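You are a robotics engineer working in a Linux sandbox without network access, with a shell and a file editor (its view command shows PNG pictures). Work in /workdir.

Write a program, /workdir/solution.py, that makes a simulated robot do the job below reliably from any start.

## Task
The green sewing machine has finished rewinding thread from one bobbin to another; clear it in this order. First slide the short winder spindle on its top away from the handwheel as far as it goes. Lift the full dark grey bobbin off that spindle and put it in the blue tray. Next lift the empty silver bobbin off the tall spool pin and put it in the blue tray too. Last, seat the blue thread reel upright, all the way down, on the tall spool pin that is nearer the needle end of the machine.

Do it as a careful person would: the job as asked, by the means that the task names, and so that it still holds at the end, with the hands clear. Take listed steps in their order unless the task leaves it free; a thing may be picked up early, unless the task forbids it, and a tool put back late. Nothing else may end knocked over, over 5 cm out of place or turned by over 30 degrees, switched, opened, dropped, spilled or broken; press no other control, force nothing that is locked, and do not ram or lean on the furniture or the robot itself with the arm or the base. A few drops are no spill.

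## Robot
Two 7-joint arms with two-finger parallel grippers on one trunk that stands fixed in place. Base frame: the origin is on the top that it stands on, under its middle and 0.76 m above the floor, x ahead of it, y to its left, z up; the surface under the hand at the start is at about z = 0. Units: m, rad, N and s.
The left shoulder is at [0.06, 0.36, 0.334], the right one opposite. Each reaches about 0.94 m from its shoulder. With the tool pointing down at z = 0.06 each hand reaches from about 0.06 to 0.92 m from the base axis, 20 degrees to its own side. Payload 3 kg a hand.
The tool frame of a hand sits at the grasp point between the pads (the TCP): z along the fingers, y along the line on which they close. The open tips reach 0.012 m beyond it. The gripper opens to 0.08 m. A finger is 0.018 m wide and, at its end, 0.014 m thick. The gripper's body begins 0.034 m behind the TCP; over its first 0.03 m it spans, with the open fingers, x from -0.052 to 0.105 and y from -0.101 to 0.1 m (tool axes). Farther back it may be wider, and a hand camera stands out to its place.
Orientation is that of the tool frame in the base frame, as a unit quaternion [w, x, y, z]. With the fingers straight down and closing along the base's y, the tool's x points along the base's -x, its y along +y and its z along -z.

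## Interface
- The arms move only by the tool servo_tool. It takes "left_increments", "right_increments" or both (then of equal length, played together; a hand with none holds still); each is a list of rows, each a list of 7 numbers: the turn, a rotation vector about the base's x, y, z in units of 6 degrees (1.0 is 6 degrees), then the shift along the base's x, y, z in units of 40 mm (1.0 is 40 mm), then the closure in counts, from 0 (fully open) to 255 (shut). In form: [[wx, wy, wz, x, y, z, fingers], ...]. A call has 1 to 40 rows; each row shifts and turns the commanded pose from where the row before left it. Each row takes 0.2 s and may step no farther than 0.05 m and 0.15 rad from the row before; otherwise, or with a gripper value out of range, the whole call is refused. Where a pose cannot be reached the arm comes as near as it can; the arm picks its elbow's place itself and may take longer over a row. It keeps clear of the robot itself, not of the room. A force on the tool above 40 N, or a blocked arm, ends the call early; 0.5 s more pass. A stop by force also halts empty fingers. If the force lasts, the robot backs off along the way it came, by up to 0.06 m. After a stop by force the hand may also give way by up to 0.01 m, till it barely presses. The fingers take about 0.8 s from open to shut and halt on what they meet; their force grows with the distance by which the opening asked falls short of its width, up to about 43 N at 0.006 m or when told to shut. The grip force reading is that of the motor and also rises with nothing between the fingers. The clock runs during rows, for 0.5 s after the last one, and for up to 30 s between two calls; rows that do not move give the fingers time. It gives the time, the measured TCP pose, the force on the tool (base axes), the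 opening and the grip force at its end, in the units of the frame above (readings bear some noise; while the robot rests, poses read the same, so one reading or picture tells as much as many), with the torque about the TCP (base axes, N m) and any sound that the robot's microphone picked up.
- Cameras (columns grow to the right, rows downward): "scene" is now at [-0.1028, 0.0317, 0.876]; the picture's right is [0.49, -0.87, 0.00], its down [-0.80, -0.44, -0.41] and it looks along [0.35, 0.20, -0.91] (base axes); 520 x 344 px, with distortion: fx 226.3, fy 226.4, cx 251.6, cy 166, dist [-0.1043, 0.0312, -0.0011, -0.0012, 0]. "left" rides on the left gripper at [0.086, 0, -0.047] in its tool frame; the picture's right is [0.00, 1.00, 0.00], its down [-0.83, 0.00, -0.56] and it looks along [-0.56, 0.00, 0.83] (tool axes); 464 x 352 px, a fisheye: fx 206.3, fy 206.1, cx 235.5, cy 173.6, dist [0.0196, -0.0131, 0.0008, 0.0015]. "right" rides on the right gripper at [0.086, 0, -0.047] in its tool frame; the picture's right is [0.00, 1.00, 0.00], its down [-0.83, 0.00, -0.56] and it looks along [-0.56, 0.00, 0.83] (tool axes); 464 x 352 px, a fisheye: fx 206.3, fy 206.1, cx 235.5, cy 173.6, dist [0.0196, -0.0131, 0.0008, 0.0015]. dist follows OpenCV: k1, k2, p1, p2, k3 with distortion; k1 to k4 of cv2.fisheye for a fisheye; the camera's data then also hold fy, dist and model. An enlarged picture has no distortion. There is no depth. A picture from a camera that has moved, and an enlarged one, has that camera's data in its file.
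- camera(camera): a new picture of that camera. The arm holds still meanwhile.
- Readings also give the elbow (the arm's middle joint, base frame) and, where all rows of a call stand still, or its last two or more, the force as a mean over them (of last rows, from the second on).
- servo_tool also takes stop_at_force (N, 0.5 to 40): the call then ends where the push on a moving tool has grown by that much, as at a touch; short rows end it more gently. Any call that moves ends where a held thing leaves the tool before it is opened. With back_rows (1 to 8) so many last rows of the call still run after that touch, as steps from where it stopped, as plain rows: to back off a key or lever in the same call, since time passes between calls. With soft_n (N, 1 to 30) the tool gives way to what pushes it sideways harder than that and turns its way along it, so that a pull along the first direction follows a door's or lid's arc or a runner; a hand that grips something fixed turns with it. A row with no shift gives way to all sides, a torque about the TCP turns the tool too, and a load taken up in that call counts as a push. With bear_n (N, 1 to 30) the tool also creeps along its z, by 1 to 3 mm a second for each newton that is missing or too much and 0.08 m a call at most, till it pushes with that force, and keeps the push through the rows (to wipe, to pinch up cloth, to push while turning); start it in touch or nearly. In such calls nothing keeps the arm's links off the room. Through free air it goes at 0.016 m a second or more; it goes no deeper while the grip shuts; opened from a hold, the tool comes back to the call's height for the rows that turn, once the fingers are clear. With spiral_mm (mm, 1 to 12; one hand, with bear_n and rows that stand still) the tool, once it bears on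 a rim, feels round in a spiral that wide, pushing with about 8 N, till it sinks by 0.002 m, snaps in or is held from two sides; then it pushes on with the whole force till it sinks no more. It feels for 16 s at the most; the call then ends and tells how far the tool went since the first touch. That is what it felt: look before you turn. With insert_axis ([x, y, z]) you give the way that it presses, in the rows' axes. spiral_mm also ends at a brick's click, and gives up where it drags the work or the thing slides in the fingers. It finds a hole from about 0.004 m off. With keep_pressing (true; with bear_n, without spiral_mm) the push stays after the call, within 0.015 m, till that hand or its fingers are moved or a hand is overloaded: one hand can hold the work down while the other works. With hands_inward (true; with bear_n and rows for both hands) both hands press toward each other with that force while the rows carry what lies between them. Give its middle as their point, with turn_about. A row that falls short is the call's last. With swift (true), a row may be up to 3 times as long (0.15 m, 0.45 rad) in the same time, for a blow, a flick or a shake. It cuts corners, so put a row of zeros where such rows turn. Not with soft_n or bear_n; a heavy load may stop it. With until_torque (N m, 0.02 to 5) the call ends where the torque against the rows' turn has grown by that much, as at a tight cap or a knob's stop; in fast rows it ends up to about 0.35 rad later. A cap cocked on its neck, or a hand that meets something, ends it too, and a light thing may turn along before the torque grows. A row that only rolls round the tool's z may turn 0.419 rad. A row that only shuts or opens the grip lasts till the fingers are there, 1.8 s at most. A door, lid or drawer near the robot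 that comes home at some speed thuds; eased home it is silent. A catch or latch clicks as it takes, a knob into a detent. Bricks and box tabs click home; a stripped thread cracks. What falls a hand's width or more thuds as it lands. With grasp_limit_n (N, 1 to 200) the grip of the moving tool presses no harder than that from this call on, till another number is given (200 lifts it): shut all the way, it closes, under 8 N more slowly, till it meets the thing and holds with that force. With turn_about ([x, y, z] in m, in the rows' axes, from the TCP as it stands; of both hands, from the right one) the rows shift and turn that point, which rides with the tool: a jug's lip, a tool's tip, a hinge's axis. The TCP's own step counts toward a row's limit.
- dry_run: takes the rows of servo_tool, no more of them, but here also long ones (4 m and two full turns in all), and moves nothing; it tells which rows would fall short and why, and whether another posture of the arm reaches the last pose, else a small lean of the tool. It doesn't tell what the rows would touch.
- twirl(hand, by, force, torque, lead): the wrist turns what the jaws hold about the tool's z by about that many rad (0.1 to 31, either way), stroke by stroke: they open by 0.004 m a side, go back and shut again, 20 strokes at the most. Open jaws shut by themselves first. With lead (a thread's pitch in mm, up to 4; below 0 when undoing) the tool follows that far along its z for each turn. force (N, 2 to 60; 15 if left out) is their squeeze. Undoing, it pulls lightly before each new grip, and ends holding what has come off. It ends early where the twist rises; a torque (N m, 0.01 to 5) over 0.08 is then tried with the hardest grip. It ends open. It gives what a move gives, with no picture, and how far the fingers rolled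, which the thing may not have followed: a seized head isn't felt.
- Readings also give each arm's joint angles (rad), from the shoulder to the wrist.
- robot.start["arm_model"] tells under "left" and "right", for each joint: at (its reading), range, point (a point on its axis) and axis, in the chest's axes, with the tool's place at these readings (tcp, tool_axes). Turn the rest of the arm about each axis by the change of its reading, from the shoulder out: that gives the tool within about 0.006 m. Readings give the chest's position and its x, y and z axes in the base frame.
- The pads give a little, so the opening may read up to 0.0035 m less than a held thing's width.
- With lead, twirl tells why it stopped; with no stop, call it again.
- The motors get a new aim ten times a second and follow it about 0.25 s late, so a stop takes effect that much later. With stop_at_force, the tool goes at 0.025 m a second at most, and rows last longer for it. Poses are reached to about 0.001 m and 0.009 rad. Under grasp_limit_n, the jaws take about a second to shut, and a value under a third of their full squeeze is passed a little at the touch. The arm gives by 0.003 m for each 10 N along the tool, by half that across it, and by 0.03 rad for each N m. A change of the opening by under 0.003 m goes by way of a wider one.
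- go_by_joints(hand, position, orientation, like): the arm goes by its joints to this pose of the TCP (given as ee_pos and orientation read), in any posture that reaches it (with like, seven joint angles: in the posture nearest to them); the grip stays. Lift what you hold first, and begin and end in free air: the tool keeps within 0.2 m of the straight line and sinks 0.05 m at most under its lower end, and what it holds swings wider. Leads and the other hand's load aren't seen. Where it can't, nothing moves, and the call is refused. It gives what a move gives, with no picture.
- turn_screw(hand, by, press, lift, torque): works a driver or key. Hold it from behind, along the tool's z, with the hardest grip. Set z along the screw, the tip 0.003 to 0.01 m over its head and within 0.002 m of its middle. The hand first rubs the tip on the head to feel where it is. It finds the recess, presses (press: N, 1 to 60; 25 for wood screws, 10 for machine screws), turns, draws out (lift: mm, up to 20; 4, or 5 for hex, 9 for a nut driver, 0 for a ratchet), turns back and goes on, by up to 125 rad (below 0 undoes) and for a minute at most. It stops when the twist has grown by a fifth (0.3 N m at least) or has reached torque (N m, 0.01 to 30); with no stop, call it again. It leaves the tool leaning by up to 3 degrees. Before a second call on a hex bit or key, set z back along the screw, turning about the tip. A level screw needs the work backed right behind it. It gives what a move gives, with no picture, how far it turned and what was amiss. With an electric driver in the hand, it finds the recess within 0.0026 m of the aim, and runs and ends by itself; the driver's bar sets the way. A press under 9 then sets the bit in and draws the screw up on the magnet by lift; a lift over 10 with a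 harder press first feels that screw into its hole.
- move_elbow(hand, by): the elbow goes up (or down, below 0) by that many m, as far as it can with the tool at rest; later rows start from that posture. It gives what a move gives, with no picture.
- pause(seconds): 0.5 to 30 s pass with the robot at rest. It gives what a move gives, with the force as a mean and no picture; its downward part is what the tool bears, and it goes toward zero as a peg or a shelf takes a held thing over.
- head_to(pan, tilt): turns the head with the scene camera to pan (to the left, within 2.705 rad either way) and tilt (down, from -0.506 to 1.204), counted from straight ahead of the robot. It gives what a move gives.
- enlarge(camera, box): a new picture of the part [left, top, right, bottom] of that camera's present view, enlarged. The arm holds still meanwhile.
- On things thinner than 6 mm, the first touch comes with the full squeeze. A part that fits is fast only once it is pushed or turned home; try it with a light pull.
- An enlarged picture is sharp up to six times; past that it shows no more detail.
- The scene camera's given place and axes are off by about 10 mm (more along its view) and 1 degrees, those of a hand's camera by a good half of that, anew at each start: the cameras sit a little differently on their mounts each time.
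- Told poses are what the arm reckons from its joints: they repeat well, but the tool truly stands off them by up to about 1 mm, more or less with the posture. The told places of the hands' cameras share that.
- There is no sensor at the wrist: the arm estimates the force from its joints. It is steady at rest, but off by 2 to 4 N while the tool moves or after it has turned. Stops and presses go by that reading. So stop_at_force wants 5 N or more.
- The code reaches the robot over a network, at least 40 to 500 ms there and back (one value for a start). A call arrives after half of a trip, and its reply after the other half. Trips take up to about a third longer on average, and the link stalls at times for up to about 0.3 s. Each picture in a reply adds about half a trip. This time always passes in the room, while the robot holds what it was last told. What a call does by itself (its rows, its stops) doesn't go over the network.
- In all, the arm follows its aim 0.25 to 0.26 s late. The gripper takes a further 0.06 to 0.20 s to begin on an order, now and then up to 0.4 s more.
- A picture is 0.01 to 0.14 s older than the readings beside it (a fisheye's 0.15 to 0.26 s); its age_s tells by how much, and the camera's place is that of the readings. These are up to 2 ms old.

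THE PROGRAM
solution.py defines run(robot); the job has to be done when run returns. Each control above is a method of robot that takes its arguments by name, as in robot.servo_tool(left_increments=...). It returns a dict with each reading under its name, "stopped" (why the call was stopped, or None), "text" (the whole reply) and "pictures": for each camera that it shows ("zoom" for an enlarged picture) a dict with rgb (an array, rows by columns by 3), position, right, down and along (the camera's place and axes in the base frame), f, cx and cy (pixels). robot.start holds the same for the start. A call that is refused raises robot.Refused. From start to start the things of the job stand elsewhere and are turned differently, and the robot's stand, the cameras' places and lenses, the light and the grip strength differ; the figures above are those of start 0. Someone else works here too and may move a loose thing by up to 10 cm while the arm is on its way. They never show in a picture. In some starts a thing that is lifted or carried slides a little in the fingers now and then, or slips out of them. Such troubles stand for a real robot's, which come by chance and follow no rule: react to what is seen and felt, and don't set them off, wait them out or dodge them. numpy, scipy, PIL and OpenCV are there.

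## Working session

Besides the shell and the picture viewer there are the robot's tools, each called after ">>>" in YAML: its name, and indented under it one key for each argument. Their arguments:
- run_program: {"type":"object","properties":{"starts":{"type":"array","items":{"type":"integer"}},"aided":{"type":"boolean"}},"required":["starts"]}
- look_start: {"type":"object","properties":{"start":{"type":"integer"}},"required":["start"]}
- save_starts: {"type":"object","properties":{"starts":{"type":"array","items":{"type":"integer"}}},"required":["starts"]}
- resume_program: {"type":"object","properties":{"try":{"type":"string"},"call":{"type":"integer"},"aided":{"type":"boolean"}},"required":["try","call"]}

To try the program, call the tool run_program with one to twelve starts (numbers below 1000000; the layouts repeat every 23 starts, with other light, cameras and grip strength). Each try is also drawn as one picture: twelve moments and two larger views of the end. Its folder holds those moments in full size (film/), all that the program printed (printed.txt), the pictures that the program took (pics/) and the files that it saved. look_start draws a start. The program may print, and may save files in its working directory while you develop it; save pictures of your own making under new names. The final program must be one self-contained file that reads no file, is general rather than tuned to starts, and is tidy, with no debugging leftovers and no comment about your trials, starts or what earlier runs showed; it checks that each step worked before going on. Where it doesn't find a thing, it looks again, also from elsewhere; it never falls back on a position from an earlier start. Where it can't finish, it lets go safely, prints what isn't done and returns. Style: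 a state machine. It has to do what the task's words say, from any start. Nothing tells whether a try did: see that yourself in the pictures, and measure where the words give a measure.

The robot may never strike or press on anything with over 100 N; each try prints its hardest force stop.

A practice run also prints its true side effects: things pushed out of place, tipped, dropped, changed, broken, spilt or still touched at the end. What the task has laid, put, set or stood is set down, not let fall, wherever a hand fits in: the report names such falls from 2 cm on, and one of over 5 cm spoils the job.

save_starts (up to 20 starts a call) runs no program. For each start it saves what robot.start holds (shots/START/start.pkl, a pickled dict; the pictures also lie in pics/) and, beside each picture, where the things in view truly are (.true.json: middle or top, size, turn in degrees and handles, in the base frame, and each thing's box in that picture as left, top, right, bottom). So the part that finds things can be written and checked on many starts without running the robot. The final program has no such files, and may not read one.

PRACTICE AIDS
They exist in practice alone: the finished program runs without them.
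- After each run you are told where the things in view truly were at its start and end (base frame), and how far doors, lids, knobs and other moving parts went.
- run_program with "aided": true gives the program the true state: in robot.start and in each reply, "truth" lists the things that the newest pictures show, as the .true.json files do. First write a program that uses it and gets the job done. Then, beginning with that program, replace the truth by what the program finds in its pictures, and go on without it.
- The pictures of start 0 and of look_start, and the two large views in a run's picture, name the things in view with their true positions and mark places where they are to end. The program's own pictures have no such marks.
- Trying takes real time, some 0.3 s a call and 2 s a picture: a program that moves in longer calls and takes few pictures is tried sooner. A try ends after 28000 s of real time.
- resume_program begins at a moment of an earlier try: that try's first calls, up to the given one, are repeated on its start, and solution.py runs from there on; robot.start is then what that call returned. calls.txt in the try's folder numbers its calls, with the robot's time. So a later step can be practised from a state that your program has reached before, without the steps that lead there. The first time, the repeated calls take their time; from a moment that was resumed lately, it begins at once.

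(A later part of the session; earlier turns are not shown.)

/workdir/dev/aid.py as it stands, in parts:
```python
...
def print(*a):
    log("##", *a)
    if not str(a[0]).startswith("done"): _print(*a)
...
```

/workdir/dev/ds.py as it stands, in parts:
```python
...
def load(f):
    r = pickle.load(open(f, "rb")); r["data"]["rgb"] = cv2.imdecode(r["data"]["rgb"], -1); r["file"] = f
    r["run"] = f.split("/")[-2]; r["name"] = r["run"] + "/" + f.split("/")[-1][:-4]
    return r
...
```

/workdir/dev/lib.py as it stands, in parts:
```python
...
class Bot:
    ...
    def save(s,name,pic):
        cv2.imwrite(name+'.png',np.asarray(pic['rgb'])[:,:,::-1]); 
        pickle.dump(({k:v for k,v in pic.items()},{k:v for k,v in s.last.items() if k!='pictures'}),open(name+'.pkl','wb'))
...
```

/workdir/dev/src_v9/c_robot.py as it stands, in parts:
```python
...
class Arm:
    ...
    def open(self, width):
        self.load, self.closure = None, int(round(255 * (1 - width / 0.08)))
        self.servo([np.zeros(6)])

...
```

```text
truly, at the end (base frame, m): bobbin middle [0.244, -0.051, 0.01], turned 85.0 degrees; blue bobbin tray top [0.23, -0.03, 0.003], turned 85.0 degrees; empty bobbin middle [0.23, -0.013, 0.01], turned -21.0 degrees; thread reel middle [0.39, 0.302, 0.307], turned 44.0 degrees; green sewing machine left spool pin top [0.39, 0.302, 0.279], turned -90.0 degrees; lid middle [0.565, 0.59, 0.069], turned -90.0 degrees; green sewing machine presser foot lever middle [0.433, 0.392, 0.151], turned to 69.8 degrees (shut 0.0, open 70.0); thread cone middle [0.485, 0.62, 0.048], turned 0.0 degrees; button jar middle [0.565, 0.59, 0.037], turned -90.0 degrees; green sewing machine tension dial middle [0.315, 0.333, 0.228], turned to 60.0 degrees (shut 0.0,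 open 180.0); green sewing machine carry grip middle [0.368, 0.238, 0.28], turned to -0.0 degrees (shut 0.0, open 90.0); thread reel middle [0.545, 0.71, 0.028], turned 0.0 degrees
truly, parts that move: green sewing machine handwheel turns from 0 (shut) to 360 (open) degrees: -0 at the start, -0 to -0 on the way, 0 at the end; green sewing machine carry grip turns from 0 (shut) to 90 (open) degrees: -0 at the start, -0 to -0 on the way, -0 at the end; green sewing machine stitch length slider slides from 0 (shut) to 33 (open) mm: 22 at the start, 22 to 22 on the way, 22 at the end; green sewing machine tension dial turns from 0 (shut) to 180 (open) degrees: 60 at the start, 60 to 60 on the way, 60 at the end; green sewing machine stitch dial turns from 0 (shut) to 250 (open) degrees: 0 at the start, 0 to 0 on the way, 0 at the end; green sewing machine reverse lever slides from 0 (shut) to 12 (open) mm: -0 at the start, -0 to -0 on the way, -0 at the end; green sewing machine bobbin cover slides from 0 (shut) to 27 (open) mm: 0 at the start, 0 to 0 on the way, 0 at the end; green sewing machine bobbin winder slides from 0 (shut) to 11 (open) mm: 11 at the start, -0 to 11 on the way, -0 at the end
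done: slide the winder spindle to its stop
done: put the full bobbin in the tray
done: put the empty bobbin in the tray
done: seat the thread reel on its spool pin

start 2004: the program ran to its end; ended at 281 s after 142 calls; force stops 0; side effects: none; picture: runs/065_start2004/film.png
truly, at the start (base frame, m): bobbin middle [0.312, 0.229, 0.287], turned 0.0 degrees; blue bobbin tray top [0.18, 0.07, 0.003], turned 85.0 degrees; empty bobbin middle [0.34, 0.402, 0.285], turned 0.0 degrees; thread reel middle [0.017, 0.162, 0.028], turned -81.0 degrees; green sewing machine left spool pin top [0.34, 0.402, 0.279], turned -90.0 degrees; green sewing machine carry grip middle [0.318, 0.338, 0.28], turned to -0.0 degrees (shut 0.0, open 90.0); green sewing machine tension dial middle [0.265, 0.433, 0.228], turned to 60.0 degrees (shut 0.0, open 180.0); green sewing machine stitch length slider middle [0.264, 0.279, 0.223], slid to 0.022 (shut 0.0, open 0.033); green sewing machine handwheel middle [0.32, 0.187, 0.218], turned to -0.0 degrees (shut 0.0, open 360.0); green sewing machine middle [0.317, 0.386, 0.172], turned -90.0 degrees; green sewing machine stitch dial middle [0.26, 0.274, 0.135], turned to 0.0 degrees (shut 0.0, open 250.0)
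truly, at the end (base frame, m): bobbin middle [0.194, 0.05, 0.01], turned 85.0 degrees; blue bobbin tray top [0.18, 0.07, 0.003], turned 85.0 degrees; empty bobbin middle [0.178, 0.088, 0.01], turned -24.0 degrees; thread reel middle [0.34, 0.402, 0.307], turned -15.0 degrees; green sewing machine left spool pin top [0.34, 0.402, 0.279], turned -90.0 degrees; green sewing machine presser foot lever middle [0.383, 0.492, 0.151], turned to 69.8 degrees (shut 0.0, open 70.0); green sewing machine carry grip middle [0.318, 0.338, 0.28], turned to -0.0 degrees (shut 0.0, open 90.0); lid middle [0.515, 0.69, 0.069], turned -90.0 degrees; green sewing machine tension dial middle [0.265, 0.433, 0.228], turned to 60.0 degrees (shut 0.0, open 180.0); green sewing machine needle bar middle [0.297, 0.49, 0.131], slid to 0.0004 (shut 0.0, open 0.028); button jar middle [0.515, 0.69, 0.037], turned -90.0 degrees; green sewing machine presser foot middle [0.31, 0.494, 0.111], slid to 0.007 (shut 0.0, open 0.007)
truly, parts that move: green sewing machine carry grip turns from 0 (shut) to 90 (open) degrees: -0 at the start, -0 to -0 on the way, -0 at the end; green sewing machine tension dial turns from 0 (shut) to 180 (open) degrees: 60 at the start, 60 to 60 on the way, 60 at the end; green sewing machine stitch length slider slides from 0 (shut) to 33 (open) mm: 22 at the start, 22 to 22 on the way, 22 at the end; green sewing machine handwheel turns from 0 (shut) to 360 (open) degrees: -0 at the start, -0 to -0 on the way, -0 at the end; green sewing machine stitch dial turns from 0 (shut) to 250 (open) degrees: 0 at the start, 0 to 0 on the way, 0 at the end; green sewing machine reverse lever slides from 0 (shut) to 12 (open) mm: -0 at the start, -0 to -0 on the way, -0 at the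 end; green sewing machine bobbin cover slides from 0 (shut) to 27 (open) mm: 0 at the start, 0 to 0 on the way, 0 at the end; green sewing machine bobbin winder slides from 0 (shut) to 11 (open) mm: 11 at the start, -0 to 11 on the way, 0 at the end
done: slide the winder spindle to its stop
done: put the full bobbin in the tray
done: put the empty bobbin in the tray
done: seat the thread reel on its spool pin

start 2005: the program ran to its end; ended at 241 s after 140 calls; force stops 0; side effects: none; picture: runs/065_start2005/film.png
truly, at the start (base frame, m): bobbin middle [0.362, 0.179, 0.287], turned 0.0 degrees; blue bobbin tray top [0.23, 0.02, 0.003], turned 85.0 degrees; empty bobbin middle [0.39, 0.352, 0.285], turned 0.0 degrees; thread reel middle [0.356, 0.073, 0.028], turned -147.0 degrees; green sewing machine left spool pin top [0.39, 0.352, 0.279], turned -90.0 degrees; green sewing machine carry grip middle [0.368, 0.288, 0.28], turned to -0.0 degrees (shut 0.0, open 90.0); green sewing machine tension dial middle [0.315, 0.383, 0.228], turned to 60.0 degrees (shut 0.0, open 180.0); green sewing machine handwheel middle [0.37, 0.137, 0.218], turned to -0.0 degrees (shut 0.0, open 360.0); green sewing machine stitch length slider middle [0.314, 0.229, 0.223], slid to 0.022 (shut 0.0, open 0.033)
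truly, at the end (base frame, m): bobbin middle [0.248, 0.002, 0.01], turned 85.0 degrees; blue bobbin tray top [0.23, 0.02, 0.003], turned 85.0 degrees; empty bobbin middle [0.225, 0.038, 0.01], turned 133.0 degrees; thread reel middle [0.389, 0.352, 0.307], turned -11.0 degrees; green sewing machine left spool pin top [0.39, 0.352, 0.279], turned -90.0 degrees; green sewing machine presser foot lever middle [0.433, 0.442, 0.151], turned to 69.8 degrees (shut 0.0, open 70.0); lid middle [0.565, 0.64, 0.069], turned -90.0 degrees; green sewing machine tension dial middle [0.315, 0.383, 0.228], turned to 60.0 degrees (shut 0.0, open 180.0); green sewing machine carry grip middle [0.368, 0.288, 0.28], turned to -0.0 degrees (shut 0.0, open 90.0); thread cone middle [0.485, 0.67, 0.048], turned 0.0 degrees; button jar middle [0.565, 0.64, 0.037], turned -90.0 degrees; green sewing machine presser foot middle [0.36, 0.444, 0.111], slid to 0.007 (shut 0.0, open 0.007)
truly, parts that move: green sewing machine carry grip turns from 0 (shut) to 90 (open) degrees: -0 at the start, -0 to -0 on the way, -0 at the end; green sewing machine tension dial turns from 0 (shut) to 180 (open) degrees: 60 at the start, 60 to 60 on the way, 60 at the end; green sewing machine handwheel turns from 0 (shut) to 360 (open) degrees: -0 at the start, -0 to -0 on the way, -0 at the end; green sewing machine stitch length slider slides from 0 (shut) to 33 (open) mm: 22 at the start, 22 to 22 on the way, 22 at the end; green sewing machine presser foot slides from 0 (shut) to 7 (open) mm: 7 at the start, 7 to 7 on the way, 7 at the end; green sewing machine stitch dial turns from 0 (shut) to 250 (open) degrees: 0 at the start, 0 to 0 on the way, 0 at the end; green sewing machine reverse lever slides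 from 0 (shut) to 12 (open) mm: -0 at the start, -0 to -0 on the way, -0 at the end; green sewing machine bobbin cover slides from 0 (shut) to 27 (open) mm: 0 at the start, 0 to 0 on the way, 0 at the end
done: slide the winder spindle to its stop
done: put the full bobbin in the tray
done: put the empty bobbin in the tray
done: seat the thread reel on its spool pin

start 2006: the program ran to its end; ended at 303 s after 164 calls; force stops 0; side effects: none; picture: runs/065_start2006/film.png
truly, at the start (base frame, m): bobbin middle [0.362, 0.129, 0.287], turned 0.0 degrees; blue bobbin tray top [0.23, -0.03, 0.003], turned 85.0 degrees; empty bobbin middle [0.39, 0.302, 0.285], turned 0.0 degrees; thread reel middle [0.252, 0.097, 0.028], turned -129.0 degrees; green sewing machine left spool pin top [0.39, 0.302, 0.279], turned -90.0 degrees; green sewing machine tension dial middle [0.315, 0.333, 0.228], turned to 60.0 degrees (shut 0.0, open 180.0); green sewing machine carry grip middle [0.368, 0.238, 0.28], turned to -0.0 degrees (shut 0.0, open 90.0); green sewing machine handwheel middle [0.37, 0.087, 0.218], turned to -0.0 degrees (shut 0.0, open 360.0); green sewing machine stitch length slider middle [0.314, 0.179, 0.223], slid to 0.022 (shut 0.0, open 0.033); green sewing machine presser foot middle [0.36, 0.394, 0.111], slid to 0.007 (shut 0.0, open 0.007)
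truly, at the end (base frame, m): bobbin middle [0.244, -0.051, 0.01], turned 86.0 degrees; blue bobbin tray top [0.23, -0.03, 0.003], turned 85.0 degrees; empty bobbin middle [0.229, -0.013, 0.01], turned -25.0 degrees; thread reel middle [0.39, 0.302, 0.307], turned 61.0 degrees; green sewing machine left spool pin top [0.39, 0.302, 0.279], turned -90.0 degrees; lid middle [0.565, 0.59, 0.069], turned -90.0 degrees; green sewing machine presser foot lever middle [0.433, 0.392, 0.151], turned to 69.8 degrees (shut 0.0, open 70.0); thread cone middle [0.485, 0.62, 0.048], turned 0.0 degrees; button jar middle [0.565, 0.59, 0.037], turned -90.0 degrees; green sewing machine tension dial middle [0.315, 0.333, 0.228], turned to 60.0 degrees (shut 0.0, open 180.0); green sewing machine needle bar middle [0.347, 0.39, 0.131], slid to 0.0004 (shut 0.0, open 0.028); green sewing machine carry grip middle [0.368, 0.238, 0.28], turned to -0.0 degrees (shut 0.0, open 90.0); thread reel middle [0.545, 0.71, 0.028], turned 0.0 degrees
truly, parts that move: green sewing machine tension dial turns from 0 (shut) to 180 (open) degrees: 60 at the start, 60 to 60 on the way, 60 at the end; green sewing machine carry grip turns from 0 (shut) to 90 (open) degrees: -0 at the start, -0 to -0 on the way, -0 at the end; green sewing machine handwheel turns from 0 (shut) to 360 (open) degrees: -0 at the start, -0 to -0 on the way, 0 at the end; green sewing machine stitch length slider slides from 0 (shut) to 33 (open) mm: 22 at the start, 22 to 22 on the way, 22 at the end; green sewing machine presser foot slides from 0 (shut) to 7 (open) mm: 7 at the start, 7 to 7 on the way, 7 at the end; green sewing machine stitch dial turns from 0 (shut) to 250 (open) degrees: 0 at the start, 0 to 0 on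 the way, 0 at the end; green sewing machine reverse lever slides from 0 (shut) to 12 (open) mm: -0 at the start, -0 to -0 on the way, -0 at the end; green sewing machine bobbin cover slides from 0 (shut) to 27 (open) mm: 0 at the start, 0 to 0 on the way, 0 at the end
done: slide the winder spindle to its stop
done: put the full bobbin in the tray
done: put the empty bobbin in the tray
done: seat the thread reel on its spool pin

start 2007: the program ran to its end; ended at 209 s after 130 calls; force stops 0; side effects: none; picture: runs/065_start2007/film.png
truly, at the start (base frame, m): bobbin middle [0.362, 0.129, 0.287], turned 0.0 degrees; blue bobbin tray top [0.23, -0.03, 0.003], turned 85.0 degrees; empty bobbin middle [0.39, 0.302, 0.285], turned 0.0 degrees; thread reel middle [0.191, 0.078, 0.028], turned 143.0 degrees; green sewing machine left spool pin top [0.39, 0.302, 0.279], turned -90.0 degrees; green sewing machine carry grip middle [0.368, 0.238, 0.28], turned to -0.0 degrees (shut 0.0, open 90.0); green sewing machine tension dial middle [0.315, 0.333, 0.228], turned to 60.0 degrees (shut 0.0, open 180.0); green sewing machine handwheel middle [0.37, 0.087, 0.218], turned to -0.0 degrees (shut 0.0, open 360.0); green sewing machine stitch length slider middle [0.314, 0.179, 0.223], slid to 0.022 (shut 0.0, open 0.033); green sewing machine presser foot lever middle [0.433, 0.392, 0.151], turned to 70.0 degrees (shut 0.0, open 70.0)
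truly, at the end (base frame, m): bobbin middle [0.246, -0.05, 0.01], turned 61.0 degrees; blue bobbin tray top [0.23, -0.03, 0.003], turned 85.0 degrees; empty bobbin middle [0.23, -0.012, 0.01], turned -24.0 degrees; thread reel middle [0.39, 0.302, 0.307], turned -112.0 degrees; green sewing machine left spool pin top [0.39, 0.302, 0.279], turned -90.0 degrees; lid middle [0.565, 0.59, 0.069], turned -90.0 degrees; green sewing machine presser foot lever middle [0.433, 0.392, 0.151], turned to 69.8 degrees (shut 0.0, open 70.0); thread cone middle [0.485, 0.62, 0.048], turned 0.0 degrees; button jar middle [0.565, 0.59, 0.037], turned -90.0 degrees; green sewing machine tension dial middle [0.315, 0.333, 0.228], turned to 60.0 degrees (shut 0.0, open 180.0); green sewing machine carry grip middle [0.368, 0.238, 0.28], turned to -0.0 degrees (shut 0.0, open 90.0); thread reel middle [0.545, 0.71, 0.028], turned 0.0 degrees
truly, parts that move: green sewing machine carry grip turns from 0 (shut) to 90 (open) degrees: -0 at the start, -0 to -0 on the way, -0 at the end; green sewing machine tension dial turns from 0 (shut) to 180 (open) degrees: 60 at the start, 60 to 60 on the way, 60 at the end; green sewing machine handwheel turns from 0 (shut) to 360 (open) degrees: -0 at the start, -0 to -0 on the way, -0 at the end; green sewing machine stitch length slider slides from 0 (shut) to 33 (open) mm: 22 at the start, 22 to 22 on the way, 22 at the end; green sewing machine presser foot lever turns from 0 (shut) to 70 (open) degrees: 70 at the start, 69.8 to 70 on the way, 69.8 at the end; green sewing machine stitch dial turns from 0 (shut) to 250 (open) degrees: 0 at the start, 0 to 0 on the way, 0 at the end; green sewing machine reverse lever slides from 0 (shut)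 to 12 (open) mm: -0 at the start, -0 to -0 on the way, -0 at the end; green sewing machine bobbin cover slides from 0 (shut) to 27 (open) mm: 0 at the start, 0 to 0 on the way, 0 at the end
done: slide the winder spindle to its stop
done: put the full bobbin in the tray
done: put the empty bobbin in the tray
done: seat the thread reel on its spool pin

start 2008: the program ran to its end; ended at 229 s after 133 calls; force stops 0; side effects: none; picture: runs/065_start2008/film.png
truly, at the start (base frame, m): bobbin middle [0.362, 0.229, 0.287], turned 0.0 degrees; blue bobbin tray top [0.23, 0.07, 0.003], turned 85.0 degrees; empty bobbin middle [0.39, 0.402, 0.285], turned 0.0 degrees; thread reel middle [0.203, 0.194, 0.028], turned -51.0 degrees; green sewing machine left spool pin top [0.39, 0.402, 0.279], turned -90.0 degrees; green sewing machine carry grip middle [0.368, 0.338, 0.28], turned to -0.0 degrees (shut 0.0, open 90.0); green sewing machine handwheel middle [0.37, 0.187, 0.218], turned to -0.0 degrees (shut 0.0, open 360.0); green sewing machine tension dial middle [0.315, 0.433, 0.228], turned to 60.0 degrees (shut 0.0, open 180.0); green sewing machine presser foot lever middle [0.433, 0.492, 0.151], turned to 70.0 degrees (shut 0.0, open 70.0)
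truly, at the end (base frame, m): bobbin middle [0.246, 0.051, 0.01], turned 110.0 degrees; blue bobbin tray top [0.23, 0.07, 0.003], turned 85.0 degrees; empty bobbin middle [0.229, 0.088, 0.01], turned 0.0 degrees; thread reel middle [0.39, 0.402, 0.307], turned 48.0 degrees; green sewing machine left spool pin top [0.39, 0.402, 0.279], turned -90.0 degrees; green sewing machine presser foot lever middle [0.433, 0.492, 0.151], turned to 69.8 degrees (shut 0.0, open 70.0); green sewing machine carry grip middle [0.368, 0.338, 0.28], turned to -0.0 degrees (shut 0.0, open 90.0); green sewing machine tension dial middle [0.315, 0.433, 0.228], turned to 60.0 degrees (shut 0.0, open 180.0); lid middle [0.565, 0.69, 0.069], turned -90.0 degrees; green sewing machine presser foot middle [0.36, 0.494, 0.111], slid to 0.007 (shut 0.0, open 0.007); button jar middle [0.565, 0.69, 0.037], turned -90.0 degrees; thread cone middle [0.485, 0.72, 0.048], turned 0.0 degrees; green sewing machine middle [0.367, 0.386, 0.172], turned -90.0 degrees
truly, parts that move: green sewing machine carry grip turns from 0 (shut) to 90 (open) degrees: -0 at the start, -0 to -0 on the way, -0 at the end; green sewing machine handwheel turns from 0 (shut) to 360 (open) degrees: -0 at the start, -0 to -0 on the way, 0 at the end; green sewing machine tension dial turns from 0 (shut) to 180 (open) degrees: 60 at the start, 60 to 60 on the way, 60 at the end; green sewing machine presser foot lever turns from 0 (shut) to 70 (open) degrees: 70 at the start, 69.8 to 70 on the way, 69.8 at the end; green sewing machine stitch length slider slides from 0 (shut) to 33 (open) mm: 22 at the start, 22 to 22 on the way, 22 at the end; green sewing machine stitch dial turns from 0 (shut) to 250 (open) degrees: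 0 at the start, 0 to 0 on the way, 0 at the end; green sewing machine bobbin cover slides from 0 (shut) to 27 (open) mm: 0 at the start, 0 to 0 on the way, 0 at the end; green sewing machine reverse lever slides from 0 (shut) to 12 (open) mm: -0 at the start, -0 to -0 on the way, -0 at the end
done: slide the winder spindle to its stop
done: put the full bobbin in the tray
done: put the empty bobbin in the tray
done: seat the thread reel on its spool pin

start 2009: the program ran to its end; ended at 225 s after 140 calls; force stops 0; side effects: none; picture: runs/065_start2009/film.png
truly, at the start (base frame, m): bobbin middle [0.362, 0.129, 0.287], turned 0.0 degrees; blue bobbin tray top [0.23, -0.03, 0.003], turned 85.0 degrees; empty bobbin middle [0.39, 0.302, 0.285], turned 0.0 degrees; thread reel middle [0.086, 0.093, 0.028], turned -35.0 degrees; green sewing machine left spool pin top [0.39, 0.302, 0.279], turned -90.0 degrees; green sewing machine tension dial middle [0.315, 0.333, 0.228], turned to 60.0 degrees (shut 0.0, open 180.0); green sewing machine carry grip middle [0.368, 0.238, 0.28], turned to -0.0 degrees (shut 0.0, open 90.0); green sewing machine handwheel middle [0.37, 0.087, 0.218], turned to -0.0 degrees (shut 0.0, open 360.0); green sewing machine stitch length slider middle [0.314, 0.179, 0.223], slid to 0.022 (shut 0.0, open 0.033); green sewing machine presser foot lever middle [0.433, 0.392, 0.151], turned to 70.0 degrees (shut 0.0, open 70.0); green sewing machine presser foot middle [0.36, 0.394, 0.111], slid to 0.007 (shut 0.0, open 0.007); green sewing machine plug middle [0.578, -0.08, 0.1], turned -90.0 degrees
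truly, at the end (base frame, m): bobbin middle [0.247, -0.05, 0.01], turned 85.0 degrees; blue bobbin tray top [0.23, -0.03, 0.003], turned 85.0 degrees; empty bobbin middle [0.232, -0.015, 0.01], turned 18.0 degrees; thread reel middle [0.391, 0.302, 0.307], turned -23.0 degrees; green sewing machine left spool pin top [0.39, 0.302, 0.279], turned -90.0 degrees; lid middle [0.565, 0.59, 0.069], turned -90.0 degrees; green sewing machine presser foot lever middle [0.433, 0.392, 0.151], turned to 69.8 degrees (shut 0.0, open 70.0); thread cone middle [0.485, 0.62, 0.048], turned 0.0 degrees; button jar middle [0.565, 0.59, 0.037], turned -90.0 degrees; green sewing machine tension dial middle [0.316, 0.333, 0.228], turned to 60.0 degrees (shut 0.0, open 180.0); green sewing machine needle bar middle [0.347, 0.39, 0.131], slid to 0.0004 (shut 0.0, open 0.028); green sewing machine carry grip middle [0.368, 0.238, 0.28], turned to -0.0 degrees (shut 0.0, open 90.0); thread reel middle [0.545, 0.71, 0.028], turned 0.0 degrees
truly, parts that move: green sewing machine tension dial turns from 0 (shut) to 180 (open) degrees: 60 at the start, 60 to 60 on the way, 60 at the end; green sewing machine carry grip turns from 0 (shut) to 90 (open) degrees: -0 at the start, -0 to -0 on the way, -0 at the end; green sewing machine handwheel turns from 0 (shut) to 360 (open) degrees: -0 at the start, -0 to -0 on the way, 0 at the end; green sewing machine stitch length slider slides from 0 (shut) to 33 (open) mm: 22 at the start, 22 to 22 on the way, 22 at the end; green sewing machine presser foot lever turns from 0 (shut) to 70 (open) degrees: 70 at the start, 69.8 to 70 on the way, 69.8 at the end; green sewing machine presser foot slides from 0 (shut) to 7 (open) mm: 7 at the start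, 7 to 7 on the way, 7 at the end; green sewing machine stitch dial turns from 0 (shut) to 250 (open) degrees: 0 at the start, 0 to 0 on the way, 0 at the end; green sewing machine reverse lever slides from 0 (shut) to 12 (open) mm: -0 at the start, -0 to -0 on the way, -0 at the end
done: slide the winder spindle to its stop
done: put the full bobbin in the tray
done: put the empty bobbin in the tray
done: seat the thread reel on its spool pin

start 2010: the program ran to its end; ended at 231 s after 141 calls; force stops 0; side effects: none; picture: runs/065_start2010/film.png
truly, at the start (base frame, m): green sewing machine bobbin winder middle [0.362, 0.279, 0.278], slid to 0.011 (shut 0.0, open 0.011); bobbin middle [0.362, 0.279, 0.287], turned 0.0 degrees; blue bobbin tray top [0.23, 0.12, 0.003], turned 85.0 degrees; empty bobbin middle [0.39, 0.452, 0.285], turned 0.0 degrees; thread reel middle [0.044, 0.129, 0.028], turned -27.0 degrees; green sewing machine left spool pin top [0.39, 0.452, 0.279], turned -90.0 degrees; green sewing machine carry grip middle [0.368, 0.388, 0.28], turned to -0.0 degrees (shut 0.0, open 90.0); green sewing machine tension dial middle [0.315, 0.483, 0.228], turned to 60.0 degrees (shut 0.0, open 180.0); green sewing machine presser foot lever middle [0.433, 0.542, 0.151], turned to 70.0 degrees (shut 0.0, open 70.0); green sewing machine handwheel middle [0.37, 0.237, 0.218], turned to -0.0 degrees (shut 0.0, open 360.0); green sewing machine stitch length slider middle [0.314, 0.329, 0.223], slid to 0.022 (shut 0.0, open 0.033); green sewing machine middle [0.367, 0.436, 0.172], turned -90.0 degrees; green sewing machine plug middle [0.578, 0.07, 0.1], turned -90.0 degrees
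truly, at the end (base frame, m): bobbin middle [0.247, 0.103, 0.01], turned 85.0 degrees; blue bobbin tray top [0.23, 0.12, 0.003], turned 85.0 degrees; empty bobbin middle [0.231, 0.138, 0.01], turned -25.0 degrees; thread reel middle [0.39, 0.451, 0.307], turned -54.0 degrees; green sewing machine left spool pin top [0.39, 0.452, 0.279], turned -90.0 degrees; green sewing machine carry grip middle [0.368, 0.387, 0.28], turned to -0.0 degrees (shut 0.0, open 90.0); green sewing machine presser foot lever middle [0.433, 0.542, 0.151], turned to 69.8 degrees (shut 0.0, open 70.0); green sewing machine tension dial middle [0.316, 0.483, 0.228], turned to 60.0 degrees (shut 0.0, open 180.0); green sewing machine winder shaft middle [0.362, 0.29, 0.283], turned to 9.3 degrees (shut 0.0, open 360.0); lid middle [0.565, 0.74, 0.069], turned -90.0 degrees; green sewing machine middle [0.367, 0.435, 0.172], turned -90.0 degrees
truly, parts that move: green sewing machine bobbin winder slides from 0 (shut) to 11 (open) mm: 11 at the start, -0 to 11 on the way, -0 at the end; green sewing machine carry grip turns from 0 (shut) to 90 (open) degrees: -0 at the start, -0 to -0 on the way, -0 at the end; green sewing machine tension dial turns from 0 (shut) to 180 (open) degrees: 60 at the start, 60 to 60 on the way, 60 at the end; green sewing machine presser foot lever turns from 0 (shut) to 70 (open) degrees: 70 at the start, 69.8 to 70 on the way, 69.8 at the end; green sewing machine handwheel turns from 0 (shut) to 360 (open) degrees: -0 at the start, -0 to -0 on the way, -0 at the end; green sewing machine stitch length slider slides from 0 (shut) to 33 (open) mm: 22 at the start, 22 to 22 on the way, 22 at the end; green sewing machine stitch dial turns from 0 (shut) to 250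 (open) degrees: 0 at the start, 0 to 0 on the way, 0 at the end; green sewing machine reverse lever slides from 0 (shut) to 12 (open) mm: -0 at the start, -0 to -0 on the way, -0 at the end
done: slide the winder spindle to its stop
done: put the full bobbin in the tray
done: put the empty bobbin in the tray
done: seat the thread reel on its spool pin

start 2011: the program ran to its end; ended at 306 s after 171 calls; force stops 0; side effects: none; picture: runs/065_start2011/film.png
truly, at the start (base frame, m): green sewing machine bobbin winder middle [0.362, 0.129, 0.278], slid to 0.011 (shut 0.0, open 0.011); bobbin middle [0.362, 0.129, 0.287], turned 0.0 degrees; blue bobbin tray top [0.23, -0.03, 0.003], turned 85.0 degrees; empty bobbin middle [0.39, 0.302, 0.285], turned 0.0 degrees; thread reel middle [0.251, 0.105, 0.028], turned 34.0 degrees; green sewing machine left spool pin top [0.39, 0.302, 0.279], turned -90.0 degrees; green sewing machine tension dial middle [0.315, 0.333, 0.228], turned to 60.0 degrees (shut 0.0, open 180.0); green sewing machine carry grip middle [0.368, 0.238, 0.28], turned to -0.0 degrees (shut 0.0, open 90.0); green sewing machine presser foot lever middle [0.433, 0.392, 0.151], turned to 70.0 degrees (shut 0.0, open 70.0); green sewing machine handwheel middle [0.37, 0.087, 0.218], turned to -0.0 degrees (shut 0.0, open 360.0); green sewing machine stitch length slider middle [0.314, 0.179, 0.223], slid to 0.022 (shut 0.0, open 0.033); green sewing machine presser foot middle [0.36, 0.394, 0.111], slid to 0.007 (shut 0.0, open 0.007)
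truly, at the end (base frame, m): bobbin middle [0.247, -0.05, 0.01], turned 112.0 degrees; blue bobbin tray top [0.23, -0.03, 0.003], turned 85.0 degrees; empty bobbin middle [0.231, -0.014, 0.01], turned -25.0 degrees; thread reel middle [0.39, 0.302, 0.307], turned 105.0 degrees; green sewing machine left spool pin top [0.39, 0.302, 0.279], turned -90.0 degrees; lid middle [0.565, 0.59, 0.069], turned -90.0 degrees; green sewing machine presser foot lever middle [0.433, 0.392, 0.151], turned to 69.8 degrees (shut 0.0, open 70.0); thread cone middle [0.485, 0.62, 0.048], turned 0.0 degrees; button jar middle [0.565, 0.59, 0.037], turned -90.0 degrees; green sewing machine tension dial middle [0.315, 0.333, 0.228], turned to 60.0 degrees (shut 0.0, open 180.0); green sewing machine carry grip middle [0.368, 0.238, 0.28], turned to -0.0 degrees (shut 0.0, open 90.0); thread reel middle [0.545, 0.71, 0.028], turned 0.0 degrees
truly, parts that move: green sewing machine bobbin winder slides from 0 (shut) to 11 (open) mm: 11 at the start, -0 to 11 on the way, -0 at the end; green sewing machine tension dial turns from 0 (shut) to 180 (open) degrees: 60 at the start, 60 to 60 on the way, 60 at the end; green sewing machine carry grip turns from 0 (shut) to 90 (open) degrees: -0 at the start, -0 to -0 on the way, -0 at the end; green sewing machine presser foot lever turns from 0 (shut) to 70 (open) degrees: 70 at the start, 69.8 to 70 on the way, 69.8 at the end; green sewing machine handwheel turns from 0 (shut) to 360 (open) degrees: -0 at the start, -0 to -0 on the way, -0 at the end; green sewing machine stitch length slider slides from 0 (shut) to 33 (open) mm: 22 at the start, 22 to 22 on the way, 22 at the end; green sewing machine presser foot slides from 0 (shut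) to 7 (open) mm: 7 at the start, 7 to 7 on the way, 7 at the end; green sewing machine stitch dial turns from 0 (shut) to 250 (open) degrees: 0 at the start, 0 to 0 on the way, 0 at the end
done: slide the winder spindle to its stop
done: put the full bobbin in the tray
done: put the empty bobbin in the tray
done: seat the thread reel on its spool pin
```

```bash
cd /workdir; ls runs/065_start2005 runs/065_start2005/film; ls runs/065_start2005/pics | grep png | tr '\n' ' '; cat runs/065_start2005/pics/$(ls runs/065_start2005/pics | grep json | sed -n 8p)
```

```text
runs/065_start2005:
calls.txt
film
film.png
pics
printed.txt
solution.py

runs/065_start2005/film:
00_0s.png
01_14s.png
02_32s.png
03_44s.png
04_64s.png
05_84s.png
06_105s.png
07_128s.png
08_158s.png
09_182s.png
10_215s.png
11_241s.png
000_left.png 000_right.png 000_scene.png 007_scene.png 012_zoom.png 014_left.png 019_left.png 021_zoom.png 022_zoom.png 030_left.png 031_zoom.png 039_zoom.png 044_zoom.png 050_zoom.png 058_left.png 059_zoom.png 060_zoom.png 063_left.png 074_left.png 075_zoom.png 085_zoom.png 089_zoom.png 101_left.png 102_zoom.png 103_zoom.png 106_left.png 116_left.png 117_zoom.png 122_zoom.png 123_zoom.png 131_zoom.png 134_zoom.png 151_zoom.png 152_zoom.png 167_zoom.png {"position": [-0.1014, 0.0182, 0.8731], "right": [0.296, -0.9552, 0.0], "down": [-0.8902, -0.2759, -0.3624], "along": [0.3462, 0.1073, -0.932], "f": 468.9, "cx": 242.9, "cy": 140.0, "age_s": 0.034}
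```

View /workdir/runs/065_start2005/film.png

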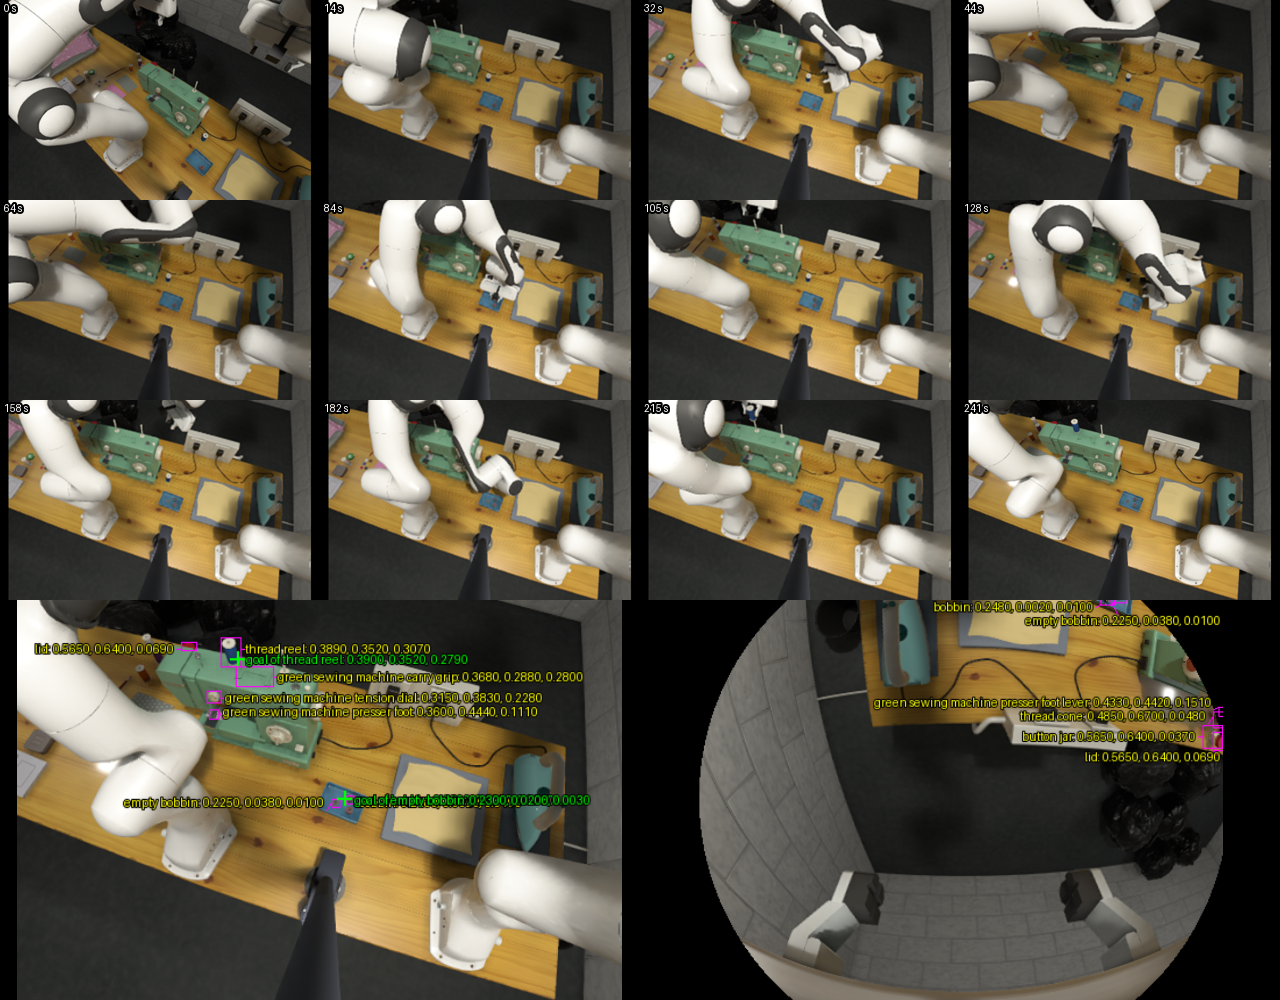

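```bash
cd /workdir; cat > dev/winder_end.py <<'E'
import sys, glob, json, os, re, numpy as np, cv2
from PIL import Image
rows=[]
for d in sorted(glob.glob(sys.argv[1])):
    if len(sys.argv)>2 and not any(d.endswith(s) for s in sys.argv[2:]): continue
    calls=[l.split() for l in open(d+'/calls.txt') if l[0].isdigit()]
    zs=sorted(glob.glob(d+'/pics/*_zoom.png'))
    near=[z for z in zs if 0.3<json.load(open(z[:-4]+'.json'))['position'][2]<0.42]
    last=np.array(Image.open(sorted(glob.glob(d+'/film/*.png'))[-1]).convert('RGB'))
    hsv=cv2.cvtColor(last,cv2.COLOR_RGB2HSV)
    m=((hsv[...,0]>45)&(hsv[...,0]<80)&(hsv[...,1]>50)&(hsv[...,2]>60)).astype(np.uint8)
    n,lab,st,ce=cv2.connectedComponentsWithStats(cv2.morphologyEx(m,cv2.MORPH_CLOSE,np.ones((5,5))))
    x,y,w,h,_=st[1+st[1:,4].argmax()]
    s=int(w*.45); crop=last[max(y-5,0):max(y-5,0)+s, x+w-s+5:x+w+5]
    tiles=[cv2.resize(np.array(Image.open(z).convert('RGB')),(200,200),interpolation=cv2.INTER_AREA) for z in near[:2]]
    tiles.append(cv2.resize(crop,(200,200),interpolation=cv2.INTER_CUBIC))
    t=np.hstack(tiles).copy(); cv2.putText(t,d.split('start')[1],(4,16),0,.6,(255,255,0),2); rows.append(t)
if len(rows)%2: rows.append(np.zeros_like(rows[0]))
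Image.fromarray(np.vstack([np.hstack(rows[i:i+2]) for i in range(0,len(rows),2)])).save('view/winder_end.png')
print(last.shape)
E
python3 dev/winder_end.py 'runs/065_*' 2000 2001 2002 2005 2006 2007 2008 2009
```

```text
(400, 640, 3)
```

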